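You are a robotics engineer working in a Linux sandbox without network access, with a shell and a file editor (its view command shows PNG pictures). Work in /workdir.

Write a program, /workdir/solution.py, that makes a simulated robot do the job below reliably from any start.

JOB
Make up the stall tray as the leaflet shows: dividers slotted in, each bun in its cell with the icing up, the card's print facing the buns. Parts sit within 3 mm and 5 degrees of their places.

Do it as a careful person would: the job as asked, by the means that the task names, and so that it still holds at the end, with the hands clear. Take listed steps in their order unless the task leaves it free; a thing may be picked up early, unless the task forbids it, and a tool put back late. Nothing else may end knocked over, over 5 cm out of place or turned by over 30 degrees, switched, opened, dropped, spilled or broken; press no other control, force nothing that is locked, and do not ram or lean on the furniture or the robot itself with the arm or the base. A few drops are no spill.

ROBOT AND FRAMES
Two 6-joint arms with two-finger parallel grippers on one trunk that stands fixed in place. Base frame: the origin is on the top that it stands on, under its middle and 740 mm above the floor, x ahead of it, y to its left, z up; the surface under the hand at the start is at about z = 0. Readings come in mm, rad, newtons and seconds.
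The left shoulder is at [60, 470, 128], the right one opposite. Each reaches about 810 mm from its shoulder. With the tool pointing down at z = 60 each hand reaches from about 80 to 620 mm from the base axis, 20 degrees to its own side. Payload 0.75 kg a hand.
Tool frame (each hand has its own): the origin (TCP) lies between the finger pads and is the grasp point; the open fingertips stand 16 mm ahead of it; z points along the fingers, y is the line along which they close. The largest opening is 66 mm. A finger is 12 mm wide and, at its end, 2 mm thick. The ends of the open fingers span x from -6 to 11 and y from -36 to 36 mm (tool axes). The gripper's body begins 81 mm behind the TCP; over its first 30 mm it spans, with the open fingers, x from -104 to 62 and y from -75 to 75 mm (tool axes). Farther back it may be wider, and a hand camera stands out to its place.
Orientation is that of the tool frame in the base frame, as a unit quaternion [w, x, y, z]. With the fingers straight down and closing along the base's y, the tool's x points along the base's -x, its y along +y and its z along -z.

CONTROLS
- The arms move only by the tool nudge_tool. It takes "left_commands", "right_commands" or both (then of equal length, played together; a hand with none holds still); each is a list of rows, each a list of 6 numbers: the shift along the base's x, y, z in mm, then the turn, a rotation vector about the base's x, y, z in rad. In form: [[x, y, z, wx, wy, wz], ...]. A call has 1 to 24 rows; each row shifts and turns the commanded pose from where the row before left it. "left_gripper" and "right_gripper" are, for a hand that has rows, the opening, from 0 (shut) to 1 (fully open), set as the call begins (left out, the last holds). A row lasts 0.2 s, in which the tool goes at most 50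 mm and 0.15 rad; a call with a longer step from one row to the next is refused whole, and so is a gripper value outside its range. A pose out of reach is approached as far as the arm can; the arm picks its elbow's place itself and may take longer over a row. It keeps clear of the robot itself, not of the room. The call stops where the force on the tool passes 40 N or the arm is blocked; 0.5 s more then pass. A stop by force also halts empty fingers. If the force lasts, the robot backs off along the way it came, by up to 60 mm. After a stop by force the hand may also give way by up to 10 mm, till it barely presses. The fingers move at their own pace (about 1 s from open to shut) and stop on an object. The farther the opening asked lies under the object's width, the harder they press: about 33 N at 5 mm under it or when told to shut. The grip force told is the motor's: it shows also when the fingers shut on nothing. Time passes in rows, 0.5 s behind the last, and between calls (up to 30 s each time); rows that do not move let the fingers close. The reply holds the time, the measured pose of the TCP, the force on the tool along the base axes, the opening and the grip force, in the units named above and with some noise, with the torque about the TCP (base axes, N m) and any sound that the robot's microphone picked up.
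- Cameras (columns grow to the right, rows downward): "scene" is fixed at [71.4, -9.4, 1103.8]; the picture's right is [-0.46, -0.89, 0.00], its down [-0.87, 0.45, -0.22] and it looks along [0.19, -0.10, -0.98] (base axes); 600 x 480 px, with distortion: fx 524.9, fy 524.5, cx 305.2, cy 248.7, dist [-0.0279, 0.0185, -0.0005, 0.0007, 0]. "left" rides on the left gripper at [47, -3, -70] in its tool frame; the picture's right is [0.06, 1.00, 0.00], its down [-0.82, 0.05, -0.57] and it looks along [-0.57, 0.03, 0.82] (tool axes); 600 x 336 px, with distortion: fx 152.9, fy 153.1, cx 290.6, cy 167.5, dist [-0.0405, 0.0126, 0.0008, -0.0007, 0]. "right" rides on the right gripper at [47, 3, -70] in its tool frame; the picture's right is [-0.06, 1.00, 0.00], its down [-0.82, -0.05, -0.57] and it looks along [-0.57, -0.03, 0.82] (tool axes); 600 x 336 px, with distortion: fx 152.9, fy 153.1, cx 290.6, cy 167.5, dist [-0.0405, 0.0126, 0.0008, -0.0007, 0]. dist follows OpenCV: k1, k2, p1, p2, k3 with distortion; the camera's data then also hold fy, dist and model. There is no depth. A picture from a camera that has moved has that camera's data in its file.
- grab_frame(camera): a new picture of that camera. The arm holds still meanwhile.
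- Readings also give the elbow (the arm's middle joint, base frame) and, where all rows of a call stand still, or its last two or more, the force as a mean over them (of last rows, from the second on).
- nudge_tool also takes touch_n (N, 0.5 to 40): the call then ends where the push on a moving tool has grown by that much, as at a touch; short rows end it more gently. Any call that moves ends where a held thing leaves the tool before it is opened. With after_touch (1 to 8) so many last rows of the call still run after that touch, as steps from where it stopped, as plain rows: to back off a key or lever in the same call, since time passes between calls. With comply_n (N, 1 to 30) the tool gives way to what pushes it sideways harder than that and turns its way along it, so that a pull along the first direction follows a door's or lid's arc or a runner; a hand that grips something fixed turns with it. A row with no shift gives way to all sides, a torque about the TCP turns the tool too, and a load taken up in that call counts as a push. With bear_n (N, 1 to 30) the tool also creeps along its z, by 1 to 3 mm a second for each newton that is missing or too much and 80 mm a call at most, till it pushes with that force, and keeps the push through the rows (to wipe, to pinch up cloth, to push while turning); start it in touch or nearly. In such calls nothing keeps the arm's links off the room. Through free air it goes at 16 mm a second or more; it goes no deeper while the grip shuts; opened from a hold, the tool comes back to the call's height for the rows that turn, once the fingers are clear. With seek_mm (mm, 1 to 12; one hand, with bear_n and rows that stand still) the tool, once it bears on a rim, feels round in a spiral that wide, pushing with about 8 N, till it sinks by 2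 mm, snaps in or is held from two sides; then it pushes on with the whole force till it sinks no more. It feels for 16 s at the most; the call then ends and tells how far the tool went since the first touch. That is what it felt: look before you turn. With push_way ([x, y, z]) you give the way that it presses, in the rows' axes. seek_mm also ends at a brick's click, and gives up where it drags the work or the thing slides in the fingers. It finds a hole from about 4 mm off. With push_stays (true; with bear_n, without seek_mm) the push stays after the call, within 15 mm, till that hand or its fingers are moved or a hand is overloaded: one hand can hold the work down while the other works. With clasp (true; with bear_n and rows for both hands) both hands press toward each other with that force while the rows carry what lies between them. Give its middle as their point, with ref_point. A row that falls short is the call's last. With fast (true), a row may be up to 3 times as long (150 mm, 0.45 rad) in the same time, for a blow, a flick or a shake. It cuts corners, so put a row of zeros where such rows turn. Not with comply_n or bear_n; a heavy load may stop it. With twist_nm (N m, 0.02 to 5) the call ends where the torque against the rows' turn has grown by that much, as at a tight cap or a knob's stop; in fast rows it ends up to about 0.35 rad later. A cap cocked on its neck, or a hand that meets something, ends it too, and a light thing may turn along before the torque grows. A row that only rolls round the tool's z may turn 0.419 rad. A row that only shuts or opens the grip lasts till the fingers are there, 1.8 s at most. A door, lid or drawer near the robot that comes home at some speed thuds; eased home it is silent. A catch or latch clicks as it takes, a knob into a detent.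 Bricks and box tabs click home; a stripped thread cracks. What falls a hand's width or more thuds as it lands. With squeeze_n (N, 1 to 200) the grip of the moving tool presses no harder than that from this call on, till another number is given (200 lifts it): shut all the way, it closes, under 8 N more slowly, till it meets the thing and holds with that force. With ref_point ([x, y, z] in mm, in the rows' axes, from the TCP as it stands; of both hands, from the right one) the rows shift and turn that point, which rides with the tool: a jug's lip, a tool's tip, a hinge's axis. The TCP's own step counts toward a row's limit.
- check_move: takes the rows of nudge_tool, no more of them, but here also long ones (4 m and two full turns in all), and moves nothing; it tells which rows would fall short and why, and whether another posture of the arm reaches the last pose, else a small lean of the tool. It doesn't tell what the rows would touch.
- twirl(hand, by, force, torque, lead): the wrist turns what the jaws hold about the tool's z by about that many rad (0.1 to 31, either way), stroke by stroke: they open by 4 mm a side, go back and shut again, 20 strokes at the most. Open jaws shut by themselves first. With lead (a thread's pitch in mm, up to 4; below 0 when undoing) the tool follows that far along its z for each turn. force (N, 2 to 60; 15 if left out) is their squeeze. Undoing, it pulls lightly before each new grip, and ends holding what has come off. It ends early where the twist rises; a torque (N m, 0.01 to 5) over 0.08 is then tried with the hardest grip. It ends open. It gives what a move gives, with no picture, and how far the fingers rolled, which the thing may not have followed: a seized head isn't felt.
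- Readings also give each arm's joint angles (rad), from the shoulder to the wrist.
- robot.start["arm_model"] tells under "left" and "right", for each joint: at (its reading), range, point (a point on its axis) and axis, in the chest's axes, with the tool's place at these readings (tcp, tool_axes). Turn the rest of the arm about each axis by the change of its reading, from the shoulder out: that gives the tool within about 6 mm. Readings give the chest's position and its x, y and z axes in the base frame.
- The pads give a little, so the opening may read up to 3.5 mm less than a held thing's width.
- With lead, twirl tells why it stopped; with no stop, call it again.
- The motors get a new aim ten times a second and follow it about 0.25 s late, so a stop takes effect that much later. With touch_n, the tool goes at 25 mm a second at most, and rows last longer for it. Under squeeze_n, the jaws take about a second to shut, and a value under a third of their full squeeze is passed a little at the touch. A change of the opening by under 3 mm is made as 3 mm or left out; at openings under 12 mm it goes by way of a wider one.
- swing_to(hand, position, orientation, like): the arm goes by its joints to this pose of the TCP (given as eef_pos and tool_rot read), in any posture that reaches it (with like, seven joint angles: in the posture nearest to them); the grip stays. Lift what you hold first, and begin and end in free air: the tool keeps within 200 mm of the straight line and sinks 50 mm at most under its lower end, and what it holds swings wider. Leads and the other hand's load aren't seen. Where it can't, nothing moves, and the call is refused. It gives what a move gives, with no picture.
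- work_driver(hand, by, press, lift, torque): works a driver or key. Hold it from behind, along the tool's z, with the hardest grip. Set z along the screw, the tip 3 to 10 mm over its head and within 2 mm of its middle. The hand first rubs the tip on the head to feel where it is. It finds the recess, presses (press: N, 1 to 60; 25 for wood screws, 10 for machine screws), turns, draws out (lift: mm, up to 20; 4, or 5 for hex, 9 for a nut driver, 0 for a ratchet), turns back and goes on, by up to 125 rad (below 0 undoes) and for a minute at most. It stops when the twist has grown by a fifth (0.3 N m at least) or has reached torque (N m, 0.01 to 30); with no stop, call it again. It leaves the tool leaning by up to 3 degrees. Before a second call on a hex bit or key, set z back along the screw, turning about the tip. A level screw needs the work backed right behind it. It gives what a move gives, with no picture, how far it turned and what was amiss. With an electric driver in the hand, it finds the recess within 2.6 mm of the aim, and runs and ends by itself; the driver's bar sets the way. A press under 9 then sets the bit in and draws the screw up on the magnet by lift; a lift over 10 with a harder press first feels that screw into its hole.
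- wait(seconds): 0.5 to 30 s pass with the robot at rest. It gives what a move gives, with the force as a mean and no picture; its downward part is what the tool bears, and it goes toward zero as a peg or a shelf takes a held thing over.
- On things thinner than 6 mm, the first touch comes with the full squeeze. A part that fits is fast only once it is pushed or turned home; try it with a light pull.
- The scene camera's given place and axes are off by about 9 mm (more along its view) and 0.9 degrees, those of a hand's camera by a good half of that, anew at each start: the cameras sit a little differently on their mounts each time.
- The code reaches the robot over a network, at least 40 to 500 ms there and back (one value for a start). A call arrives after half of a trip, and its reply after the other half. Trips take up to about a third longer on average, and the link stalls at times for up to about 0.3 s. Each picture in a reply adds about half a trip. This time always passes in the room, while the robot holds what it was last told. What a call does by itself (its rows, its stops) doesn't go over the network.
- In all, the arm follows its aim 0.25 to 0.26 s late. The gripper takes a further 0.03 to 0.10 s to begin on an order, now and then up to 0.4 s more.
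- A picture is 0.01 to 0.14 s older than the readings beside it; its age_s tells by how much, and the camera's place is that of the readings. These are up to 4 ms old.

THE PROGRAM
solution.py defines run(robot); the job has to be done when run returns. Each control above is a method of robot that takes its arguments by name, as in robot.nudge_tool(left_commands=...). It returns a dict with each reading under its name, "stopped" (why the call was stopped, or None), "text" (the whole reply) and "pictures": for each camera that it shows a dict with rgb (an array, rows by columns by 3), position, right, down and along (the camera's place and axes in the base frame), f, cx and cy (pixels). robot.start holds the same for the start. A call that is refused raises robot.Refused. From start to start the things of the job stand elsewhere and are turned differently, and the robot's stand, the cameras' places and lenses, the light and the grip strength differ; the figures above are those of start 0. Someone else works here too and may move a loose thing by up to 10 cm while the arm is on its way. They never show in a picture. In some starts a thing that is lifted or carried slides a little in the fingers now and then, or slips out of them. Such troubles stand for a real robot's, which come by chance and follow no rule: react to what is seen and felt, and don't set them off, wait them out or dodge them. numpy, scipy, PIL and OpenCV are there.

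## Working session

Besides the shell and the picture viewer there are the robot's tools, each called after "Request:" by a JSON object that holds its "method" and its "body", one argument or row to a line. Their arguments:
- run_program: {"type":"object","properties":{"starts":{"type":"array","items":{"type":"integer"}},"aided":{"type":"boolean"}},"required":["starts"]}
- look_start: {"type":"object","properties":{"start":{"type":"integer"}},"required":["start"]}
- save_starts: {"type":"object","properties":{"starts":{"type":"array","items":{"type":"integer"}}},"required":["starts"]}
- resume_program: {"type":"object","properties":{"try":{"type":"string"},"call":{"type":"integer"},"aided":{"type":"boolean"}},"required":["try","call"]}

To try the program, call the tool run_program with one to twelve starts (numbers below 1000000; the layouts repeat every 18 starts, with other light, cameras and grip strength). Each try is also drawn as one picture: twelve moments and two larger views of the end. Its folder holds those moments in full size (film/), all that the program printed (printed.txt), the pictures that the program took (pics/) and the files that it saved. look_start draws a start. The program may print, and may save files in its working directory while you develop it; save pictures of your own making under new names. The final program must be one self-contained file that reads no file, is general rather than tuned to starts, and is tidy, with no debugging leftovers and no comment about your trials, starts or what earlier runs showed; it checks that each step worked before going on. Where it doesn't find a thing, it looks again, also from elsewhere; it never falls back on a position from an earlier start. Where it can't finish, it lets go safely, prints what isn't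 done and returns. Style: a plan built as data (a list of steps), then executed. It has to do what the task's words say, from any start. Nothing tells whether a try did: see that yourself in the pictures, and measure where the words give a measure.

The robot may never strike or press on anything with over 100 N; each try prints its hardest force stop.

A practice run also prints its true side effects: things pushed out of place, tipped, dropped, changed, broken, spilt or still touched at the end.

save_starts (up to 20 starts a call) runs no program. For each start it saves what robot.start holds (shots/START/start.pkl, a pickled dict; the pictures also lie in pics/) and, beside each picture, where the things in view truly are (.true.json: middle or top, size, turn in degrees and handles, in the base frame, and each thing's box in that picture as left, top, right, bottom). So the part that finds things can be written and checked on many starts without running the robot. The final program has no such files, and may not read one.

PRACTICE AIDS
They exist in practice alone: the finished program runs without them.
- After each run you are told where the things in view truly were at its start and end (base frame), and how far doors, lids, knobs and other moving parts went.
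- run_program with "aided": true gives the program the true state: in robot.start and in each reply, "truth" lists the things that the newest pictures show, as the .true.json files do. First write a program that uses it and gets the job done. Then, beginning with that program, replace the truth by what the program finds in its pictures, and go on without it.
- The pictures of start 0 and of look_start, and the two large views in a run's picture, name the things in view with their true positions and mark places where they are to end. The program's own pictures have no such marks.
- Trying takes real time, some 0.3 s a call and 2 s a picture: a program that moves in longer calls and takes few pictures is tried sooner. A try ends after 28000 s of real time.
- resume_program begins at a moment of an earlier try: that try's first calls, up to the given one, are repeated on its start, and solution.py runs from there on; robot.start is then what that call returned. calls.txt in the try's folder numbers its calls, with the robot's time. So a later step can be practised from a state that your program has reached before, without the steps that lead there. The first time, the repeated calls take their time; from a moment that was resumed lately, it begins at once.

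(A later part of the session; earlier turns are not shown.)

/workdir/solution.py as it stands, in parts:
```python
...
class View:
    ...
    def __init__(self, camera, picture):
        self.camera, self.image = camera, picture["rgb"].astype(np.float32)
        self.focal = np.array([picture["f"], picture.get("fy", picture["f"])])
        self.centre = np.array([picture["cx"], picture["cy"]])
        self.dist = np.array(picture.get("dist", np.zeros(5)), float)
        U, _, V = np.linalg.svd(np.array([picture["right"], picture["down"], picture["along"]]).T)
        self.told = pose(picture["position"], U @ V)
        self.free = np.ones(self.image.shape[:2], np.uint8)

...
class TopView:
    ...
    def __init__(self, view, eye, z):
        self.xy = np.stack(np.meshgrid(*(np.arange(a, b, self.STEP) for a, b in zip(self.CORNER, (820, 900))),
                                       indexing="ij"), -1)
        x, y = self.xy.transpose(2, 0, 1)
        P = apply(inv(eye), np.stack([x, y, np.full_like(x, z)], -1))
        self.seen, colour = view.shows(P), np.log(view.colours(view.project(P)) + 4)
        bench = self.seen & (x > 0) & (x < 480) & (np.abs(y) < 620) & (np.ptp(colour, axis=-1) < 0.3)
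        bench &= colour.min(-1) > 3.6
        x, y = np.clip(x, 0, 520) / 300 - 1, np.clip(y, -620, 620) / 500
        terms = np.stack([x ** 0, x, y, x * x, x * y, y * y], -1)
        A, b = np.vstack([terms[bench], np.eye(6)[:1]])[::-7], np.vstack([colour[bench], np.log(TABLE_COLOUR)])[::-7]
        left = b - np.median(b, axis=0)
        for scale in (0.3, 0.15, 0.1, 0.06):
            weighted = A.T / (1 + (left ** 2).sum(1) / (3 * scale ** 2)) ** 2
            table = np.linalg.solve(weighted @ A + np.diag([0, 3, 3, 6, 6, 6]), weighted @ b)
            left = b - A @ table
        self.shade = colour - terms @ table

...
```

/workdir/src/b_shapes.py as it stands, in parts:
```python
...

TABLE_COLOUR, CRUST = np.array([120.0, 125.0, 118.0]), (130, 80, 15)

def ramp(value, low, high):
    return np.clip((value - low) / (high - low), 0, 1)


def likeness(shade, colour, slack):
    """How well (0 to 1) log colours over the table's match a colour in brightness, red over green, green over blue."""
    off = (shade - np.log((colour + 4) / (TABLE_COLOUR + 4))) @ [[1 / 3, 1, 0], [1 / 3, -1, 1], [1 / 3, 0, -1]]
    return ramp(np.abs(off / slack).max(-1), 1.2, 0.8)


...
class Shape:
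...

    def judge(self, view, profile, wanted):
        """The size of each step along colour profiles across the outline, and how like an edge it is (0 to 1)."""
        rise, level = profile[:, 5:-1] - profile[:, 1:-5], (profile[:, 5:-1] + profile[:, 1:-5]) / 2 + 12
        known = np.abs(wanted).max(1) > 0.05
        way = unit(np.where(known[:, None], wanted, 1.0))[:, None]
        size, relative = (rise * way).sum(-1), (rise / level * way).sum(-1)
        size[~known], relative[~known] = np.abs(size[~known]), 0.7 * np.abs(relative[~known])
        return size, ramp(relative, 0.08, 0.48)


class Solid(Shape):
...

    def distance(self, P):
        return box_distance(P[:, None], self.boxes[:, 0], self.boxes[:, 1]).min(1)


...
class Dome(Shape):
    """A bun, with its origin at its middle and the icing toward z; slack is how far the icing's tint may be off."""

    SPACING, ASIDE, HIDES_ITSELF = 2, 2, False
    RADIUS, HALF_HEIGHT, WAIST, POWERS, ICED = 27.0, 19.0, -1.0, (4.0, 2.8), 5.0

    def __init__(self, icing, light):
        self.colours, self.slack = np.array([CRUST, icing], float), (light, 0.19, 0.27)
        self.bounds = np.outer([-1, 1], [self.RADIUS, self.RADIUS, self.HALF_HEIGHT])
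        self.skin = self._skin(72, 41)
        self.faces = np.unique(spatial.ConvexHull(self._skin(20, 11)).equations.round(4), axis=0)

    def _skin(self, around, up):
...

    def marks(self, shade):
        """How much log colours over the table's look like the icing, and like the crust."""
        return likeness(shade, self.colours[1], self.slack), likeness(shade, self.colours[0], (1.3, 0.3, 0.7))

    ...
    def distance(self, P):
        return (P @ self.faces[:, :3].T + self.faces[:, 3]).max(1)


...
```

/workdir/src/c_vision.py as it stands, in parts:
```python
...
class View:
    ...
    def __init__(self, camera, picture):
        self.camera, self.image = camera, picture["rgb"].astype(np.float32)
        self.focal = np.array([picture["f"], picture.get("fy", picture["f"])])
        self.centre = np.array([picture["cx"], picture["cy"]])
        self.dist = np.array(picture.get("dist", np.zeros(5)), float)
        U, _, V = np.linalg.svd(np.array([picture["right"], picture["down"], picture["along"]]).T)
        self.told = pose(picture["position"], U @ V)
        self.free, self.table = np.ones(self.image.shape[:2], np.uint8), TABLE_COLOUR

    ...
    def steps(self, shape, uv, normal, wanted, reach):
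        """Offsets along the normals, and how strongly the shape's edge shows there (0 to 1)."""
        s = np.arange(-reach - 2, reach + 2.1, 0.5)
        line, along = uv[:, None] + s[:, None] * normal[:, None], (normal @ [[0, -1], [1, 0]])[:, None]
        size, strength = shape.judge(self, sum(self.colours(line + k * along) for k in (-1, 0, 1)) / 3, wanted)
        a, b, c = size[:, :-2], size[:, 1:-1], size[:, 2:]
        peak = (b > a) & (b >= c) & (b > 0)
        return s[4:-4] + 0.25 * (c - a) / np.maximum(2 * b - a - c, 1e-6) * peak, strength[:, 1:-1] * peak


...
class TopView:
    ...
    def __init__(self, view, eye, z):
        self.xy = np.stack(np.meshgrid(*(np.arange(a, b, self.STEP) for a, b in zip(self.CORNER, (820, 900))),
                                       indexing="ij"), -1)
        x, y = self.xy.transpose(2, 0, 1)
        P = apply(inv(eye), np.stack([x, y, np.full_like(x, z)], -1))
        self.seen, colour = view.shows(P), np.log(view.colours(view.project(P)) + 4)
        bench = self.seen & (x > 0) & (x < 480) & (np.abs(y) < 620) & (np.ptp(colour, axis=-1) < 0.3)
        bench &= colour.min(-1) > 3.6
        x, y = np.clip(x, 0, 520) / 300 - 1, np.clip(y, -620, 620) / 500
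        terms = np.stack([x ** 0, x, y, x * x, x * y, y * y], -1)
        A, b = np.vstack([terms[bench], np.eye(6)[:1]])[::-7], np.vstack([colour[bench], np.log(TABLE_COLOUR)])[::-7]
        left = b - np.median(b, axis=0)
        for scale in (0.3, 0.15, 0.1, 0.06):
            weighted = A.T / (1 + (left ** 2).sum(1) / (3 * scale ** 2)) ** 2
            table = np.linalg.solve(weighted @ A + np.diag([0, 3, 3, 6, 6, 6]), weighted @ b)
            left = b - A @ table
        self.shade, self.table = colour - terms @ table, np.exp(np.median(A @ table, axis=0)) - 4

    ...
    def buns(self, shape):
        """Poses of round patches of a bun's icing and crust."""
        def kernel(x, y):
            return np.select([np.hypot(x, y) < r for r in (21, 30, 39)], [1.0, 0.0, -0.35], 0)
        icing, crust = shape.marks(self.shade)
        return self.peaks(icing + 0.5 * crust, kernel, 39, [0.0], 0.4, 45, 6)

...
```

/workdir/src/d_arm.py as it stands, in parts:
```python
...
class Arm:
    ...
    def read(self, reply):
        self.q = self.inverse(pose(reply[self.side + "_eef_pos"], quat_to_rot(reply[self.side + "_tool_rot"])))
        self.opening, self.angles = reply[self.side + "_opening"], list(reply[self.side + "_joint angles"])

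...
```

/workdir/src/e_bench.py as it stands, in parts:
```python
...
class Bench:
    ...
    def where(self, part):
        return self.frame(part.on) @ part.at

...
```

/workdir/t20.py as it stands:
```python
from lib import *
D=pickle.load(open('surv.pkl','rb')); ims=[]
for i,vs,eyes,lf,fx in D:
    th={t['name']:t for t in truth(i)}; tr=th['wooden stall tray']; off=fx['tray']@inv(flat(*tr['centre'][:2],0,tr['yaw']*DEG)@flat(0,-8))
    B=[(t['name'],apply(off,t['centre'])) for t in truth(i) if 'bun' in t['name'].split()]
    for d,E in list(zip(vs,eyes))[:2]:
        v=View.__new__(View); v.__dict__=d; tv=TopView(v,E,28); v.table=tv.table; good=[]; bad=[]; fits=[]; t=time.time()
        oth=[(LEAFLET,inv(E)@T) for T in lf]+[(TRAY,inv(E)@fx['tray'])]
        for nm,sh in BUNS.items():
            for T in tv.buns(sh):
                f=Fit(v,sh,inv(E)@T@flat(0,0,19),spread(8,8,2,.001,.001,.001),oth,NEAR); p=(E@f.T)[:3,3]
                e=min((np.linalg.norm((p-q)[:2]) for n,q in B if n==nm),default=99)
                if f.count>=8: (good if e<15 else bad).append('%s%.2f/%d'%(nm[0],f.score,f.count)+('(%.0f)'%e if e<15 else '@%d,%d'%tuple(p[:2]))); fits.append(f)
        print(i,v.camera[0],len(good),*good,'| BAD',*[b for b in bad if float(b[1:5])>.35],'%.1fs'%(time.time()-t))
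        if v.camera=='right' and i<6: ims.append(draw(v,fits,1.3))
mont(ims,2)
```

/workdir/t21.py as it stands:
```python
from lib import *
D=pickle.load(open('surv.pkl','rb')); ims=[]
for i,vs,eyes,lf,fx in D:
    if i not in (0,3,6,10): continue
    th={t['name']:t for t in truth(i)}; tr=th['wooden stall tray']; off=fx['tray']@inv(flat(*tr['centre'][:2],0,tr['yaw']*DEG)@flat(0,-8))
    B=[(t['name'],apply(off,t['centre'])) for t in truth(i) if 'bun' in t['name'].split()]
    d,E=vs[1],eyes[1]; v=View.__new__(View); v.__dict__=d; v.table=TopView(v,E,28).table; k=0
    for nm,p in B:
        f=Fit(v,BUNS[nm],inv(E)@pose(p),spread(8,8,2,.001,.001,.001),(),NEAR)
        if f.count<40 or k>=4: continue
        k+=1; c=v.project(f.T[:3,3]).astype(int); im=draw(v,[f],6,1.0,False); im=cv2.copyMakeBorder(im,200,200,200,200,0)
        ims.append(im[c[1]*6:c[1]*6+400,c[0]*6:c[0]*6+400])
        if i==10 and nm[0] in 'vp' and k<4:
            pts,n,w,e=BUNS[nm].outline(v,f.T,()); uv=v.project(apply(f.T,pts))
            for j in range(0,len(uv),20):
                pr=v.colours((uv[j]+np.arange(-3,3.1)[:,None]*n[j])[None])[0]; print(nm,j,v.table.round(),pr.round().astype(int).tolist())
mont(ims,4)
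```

View /workdir/v/a.png

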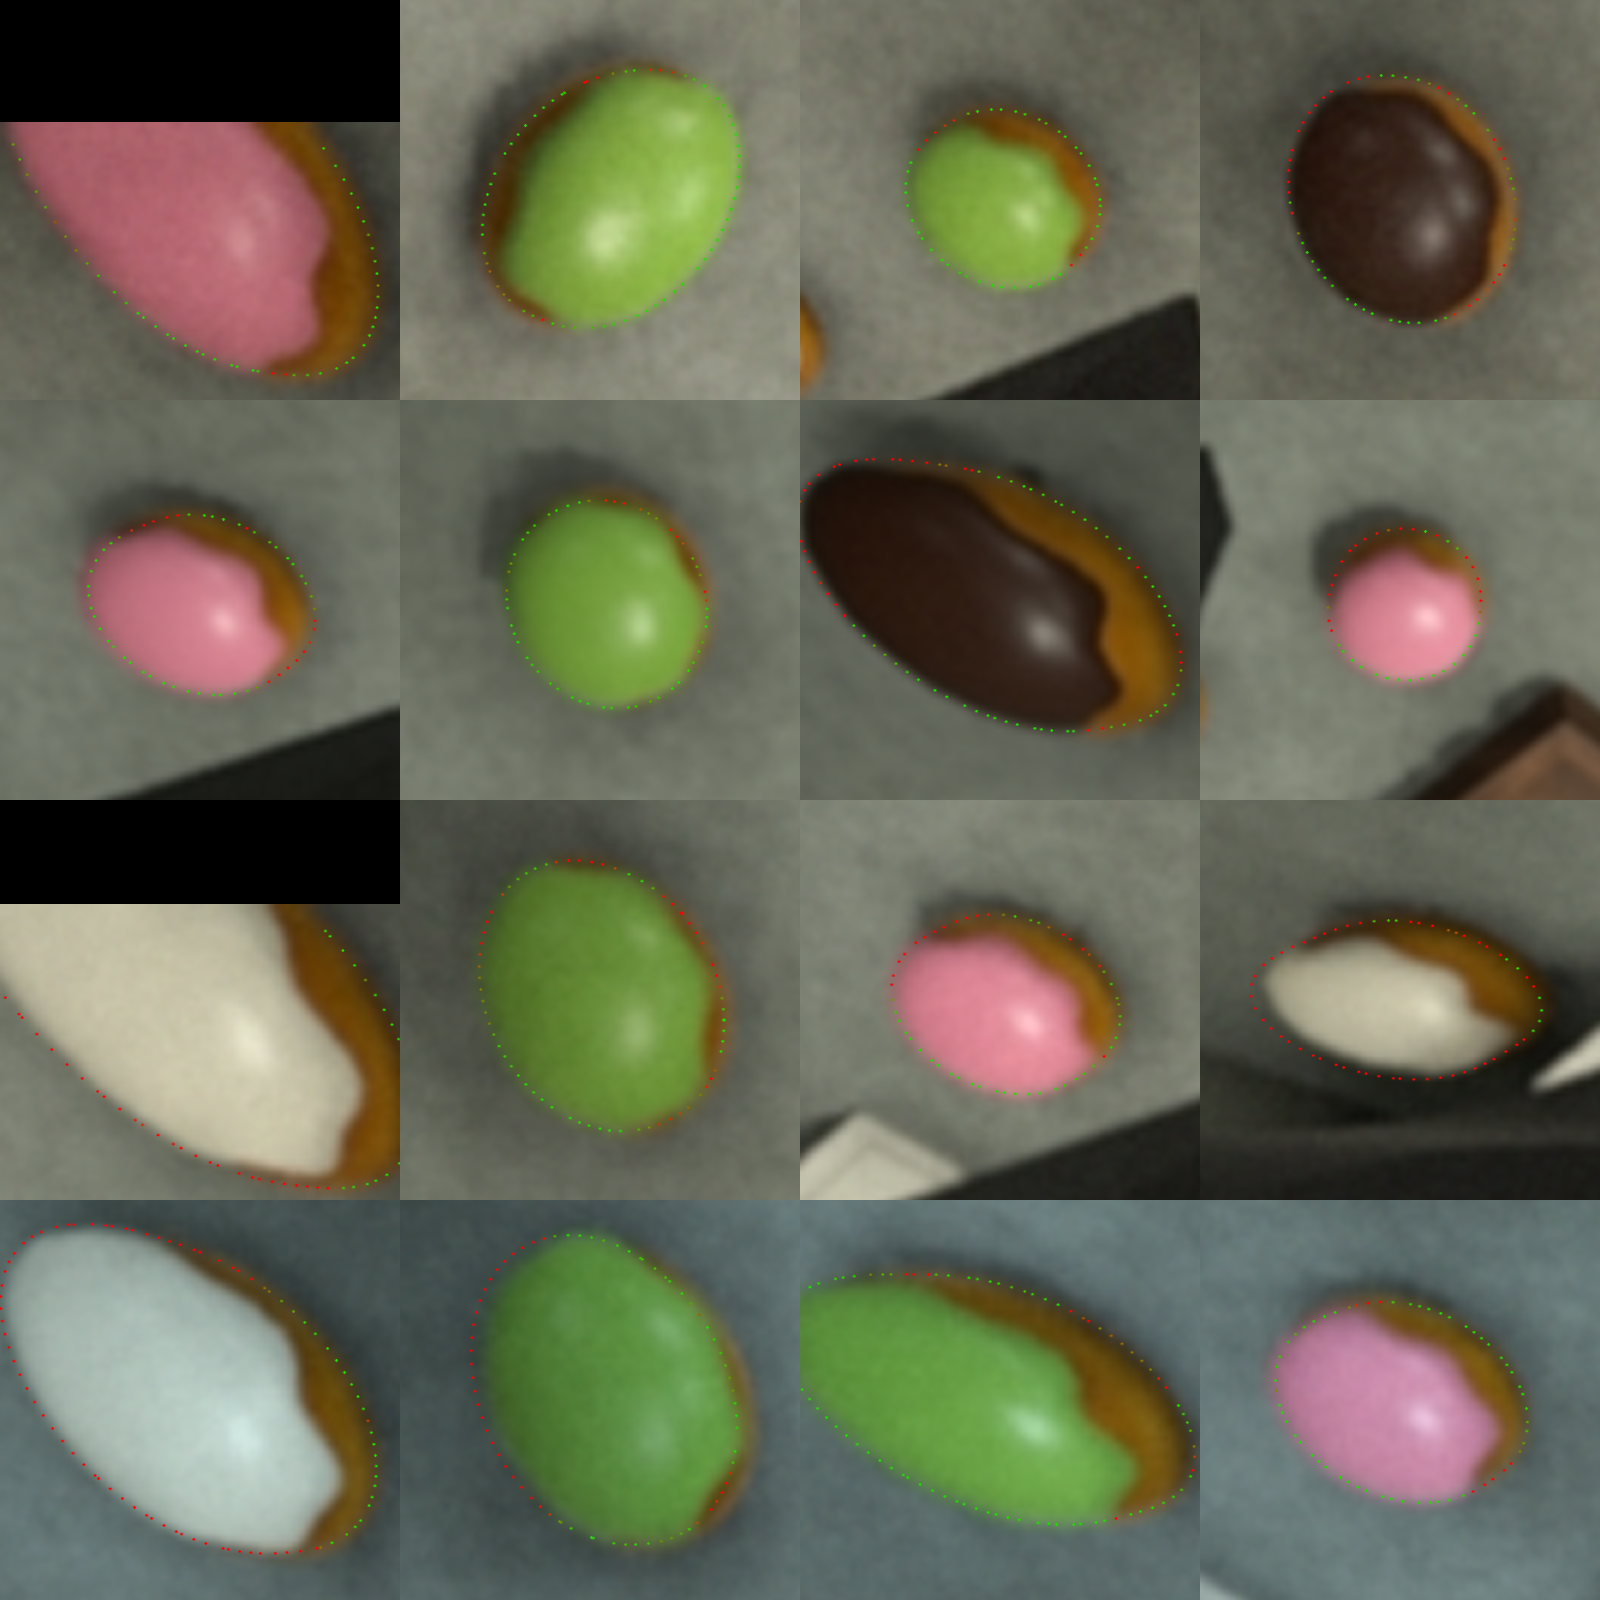

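```bash
cd /workdir; python3 - <<'E'
p='src/b_shapes.py'; s=open(p).read()
a=s.index("    def marks(self, shade)"); b=s.index("    def distance(self, P):\n        return (P @ self.faces")
s=s[:a]+'''    def judge(self, profile, wanted):
        """The outline may be icing or crust anywhere; a step from crust to icing is not it."""
        judge = super().judge
        size, strength = np.maximum(judge(profile, wanted), judge(profile, wanted + np.log(CRUST / self.icing)))
        _, green, blue = profile[:, :-6].transpose(2, 0, 1) + 4
        return size, strength * ramp(green / blue, 3.2, 2.2)

    def cast(self, origin, ways):
        rate, height = ways @ self.faces[:, :3].T, self.faces[:, :3] @ origin + self.faces[:, 3]
        t = -height / np.where(np.abs(rate) < 1e-9, 1e-9, rate)
        enter, leave = np.where(rate < 0, t, -1e9).max(1), np.where(rate < 0, 1e9, t).min(1)
        return np.where((enter > 0) & (enter < leave), enter, np.inf), np.tile(self.icing, (len(ways), 1))

'''+s[b:]
s=s.replace("def judge(self, view, profile, wanted)","def judge(self, profile, wanted)")
s=s.replace("self.colours, self.slack = np.array([CRUST, icing], float), (light, 0.19, 0.27)","self.icing, self.slack = np.array(icing, float), (light, 0.19, 0.27)")
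s=s.replace("RADIUS, HALF_HEIGHT, WAIST, POWERS, ICED = 27.0, 19.0, -1.0, (4.0, 2.8), 5.0","RADIUS, HALF_HEIGHT, WAIST, POWERS = 27.0, 19.0, -1.0, (4.0, 2.8)")
s=s.replace("np.array([120.0, 125.0, 118.0]), (130, 80, 15)","np.array([[120.0, 125.0, 118.0], [130.0, 80.0, 15.0]])")
open(p,'w').write(s)
p='src/c_vision.py'; s=open(p).read()
s=s.replace("shape.judge(self, sum","shape.judge(sum")
s=s.replace("        icing, crust = shape.marks(self.shade)\n","        icing, crust = likeness(self.shade, shape.icing, shape.slack), likeness(self.shade, CRUST, (1.0, 0.25, 0.7))\n")
s=s.replace("        self.free, self.table = np.ones(self.image.shape[:2], np.uint8), TABLE_COLOUR","        self.free = np.ones(self.image.shape[:2], np.uint8)")
s=s.replace("        self.shade, self.table = colour - terms @ table, np.exp(np.median(A @ table, axis=0)) - 4","        self.shade = colour - terms @ table")
open(p,'w').write(s)
E
sed -i 's/ v.table=tv.table;//' t20.py; sed -i 's/ v.table=TopView(v,E,28).table;//; s/if i==10 and/if 0 and/' t21.py; python3 t20.py; python3 t21.py
```

```text
0 s 7 s0.76/41(5) s0.58/40(3) v0.76/39(5) p0.78/40(3) p0.75/42(4) c0.70/40(2) c0.62/41(4) | BAD v0.70/9@574,98 v0.58/11@573,7 v0.57/10@572,-129 0.2s
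0 r 6 s0.62/42(2) s0.78/53(5) v0.74/45(3) p0.80/49(1) p0.69/68(4) c0.71/60(7) | BAD v0.45/20@469,536 v0.44/21@470,465 v0.46/17@624,798 v0.46/17@585,709 c0.37/22@417,5 0.2s
1 s 7 s0.70/39(4) s0.72/39(4) v0.68/42(3) v0.71/39(3) p0.77/39(2) p0.76/40(1) c0.71/40(1) | BAD v0.37/26@628,607 0.2s
1 r 4 s0.72/55(1) s0.66/40(4) p0.69/51(2) c0.78/61(4) | BAD v0.45/21@451,468 v0.41/20@457,551 v0.50/16@598,800 c0.40/20@452,54 c0.56/21@489,-39 0.2s
2 s 7 s0.75/27(4) s0.71/29(6) v0.71/33(5) p0.80/28(5) p0.77/30(5) c0.85/28(4) c0.78/29(4) | BAD v0.51/12@478,133 c0.37/28@252,139 0.2s
2 r 6 s0.69/33(3) s0.55/30(5) v0.72/75(4) p0.79/76(3) p0.73/55(3) c0.67/35(2) | BAD c0.42/22@347,90 0.2s
3 s 8 s0.62/44(4) s0.63/43(4) v0.58/43(3) v0.70/42(4) p0.77/42(4) p0.76/44(3) c0.70/46(3) c0.69/43(3) | BAD 0.2s
3 r 4 s0.55/41(2) s0.59/54(2) p0.76/55(1) c0.73/83(0) | BAD v0.77/8@535,201 v0.57/11@439,582 c0.43/18@432,145 c0.41/19@350,140 0.2s
4 s 8 s0.74/41(3) s0.72/40(3) v0.81/40(2) v0.73/40(2) p0.78/42(3) p0.76/39(2) c0.63/41(2) c0.77/41(3) | BAD c0.36/28@328,-77 0.2s
4 r 5 s0.70/53(3) s0.57/34(2) v0.80/49(5) p0.77/47(4) c0.60/44(2) | BAD v0.43/20@454,560 v0.75/11@527,194 v0.48/20@451,630 c0.37/24@389,351 c0.42/19@396,142 0.2s
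5 s 8 s0.67/37(6) s0.66/37(5) v0.62/38(4) v0.76/36(6) p0.77/36(8) p0.75/38(3) c0.62/37(3) c0.65/38(6) | BAD 0.2s
5 r 6 s0.64/64(3) v0.78/51(5) v0.74/50(4) p0.78/74(5) p0.76/34(1) c0.68/32(1) | BAD v0.45/20@457,515 v0.71/9@552,146 v0.44/19@457,588 c0.36/19@576,236 c0.39/22@523,320 c0.50/21@388,-30 c0.42/20@367,66 0.2s
6 s 6 s0.74/29(5) s0.70/29(8) v0.75/30(6) p0.80/31(7) p0.78/31(5) c0.78/31(5) | BAD v0.47/33@781,502 c0.42/31@516,117 0.2s
6 r 4 s0.58/55(5) v0.77/59(8) v0.75/56(3) p0.76/68(2) | BAD v0.37/22@451,371 v0.43/21@452,448 v0.42/17@612,708 0.2s
7 s 8 s0.69/39(5) s0.58/40(2) v0.60/40(4) v0.69/38(4) p0.74/39(3) p0.74/42(6) c0.69/38(2) c0.56/40(3) | BAD v0.38/38@636,695 0.2s
7 r 4 s0.71/61(4) p0.67/41(1) p0.70/70(4) c0.64/47(2) | BAD v0.45/21@457,544 v0.61/16@564,-140 c0.44/19@429,133 c0.36/34@348,-87 0.2s
8 s 3 s0.76/46(3) v0.75/45(3) c0.82/40(2) | BAD c0.42/23@402,76 0.2s
8 r 4 s0.77/41(0) v0.71/72(4) p0.74/49(1) c0.78/59(3) | BAD v0.65/8@519,-184 c0.41/21@404,65 0.2s
9 s 8 s0.68/33(6) s0.71/32(7) v0.64/32(4) v0.72/32(5) p0.77/32(5) p0.71/33(1) c0.73/33(2) c0.80/33(2) | BAD 0.2s
9 r 5 s0.72/77(2) v0.67/53(1) p0.72/55(3) p0.76/64(1) c0.75/56(1) | BAD v0.44/21@406,480 v0.50/20@410,560 v0.54/16@548,810 v0.71/9@519,105 c0.41/24@428,285 c0.48/21@368,56 0.2s
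10 s 7 s0.75/33(4) s0.78/30(6) v0.72/36(3) v0.77/34(3) p0.82/33(4) p0.78/35(2) c0.73/36(3) | BAD 0.2s
10 r 5 s0.71/59(2) v0.68/51(1) v0.76/84(2) p0.72/73(1) p0.72/86(2) | BAD v0.38/21@448,448 v0.38/22@448,371 v0.46/17@475,876 v0.37/28@541,-411 c0.42/23@394,-35 0.2s
11 s 5 s0.56/33(12) v0.53/33(8) p0.74/33(15) p0.77/33(12) c0.70/33(14) | BAD s0.54/34@85,-142 v0.75/34@474,-321 v0.67/13@581,224 v0.42/34@619,686 c0.58/34@93,-260 0.2s
11 r 3 s0.68/63(3) v0.75/49(1) p0.57/23(1) | BAD v0.47/14@554,200 v0.36/15@667,878 v0.38/20@451,559 v0.62/18@566,-98 c0.36/24@383,326 c0.42/32@350,-98 c0.41/19@441,120 c0.40/20@361,123 c0.37/26@488,-96 0.2s
```

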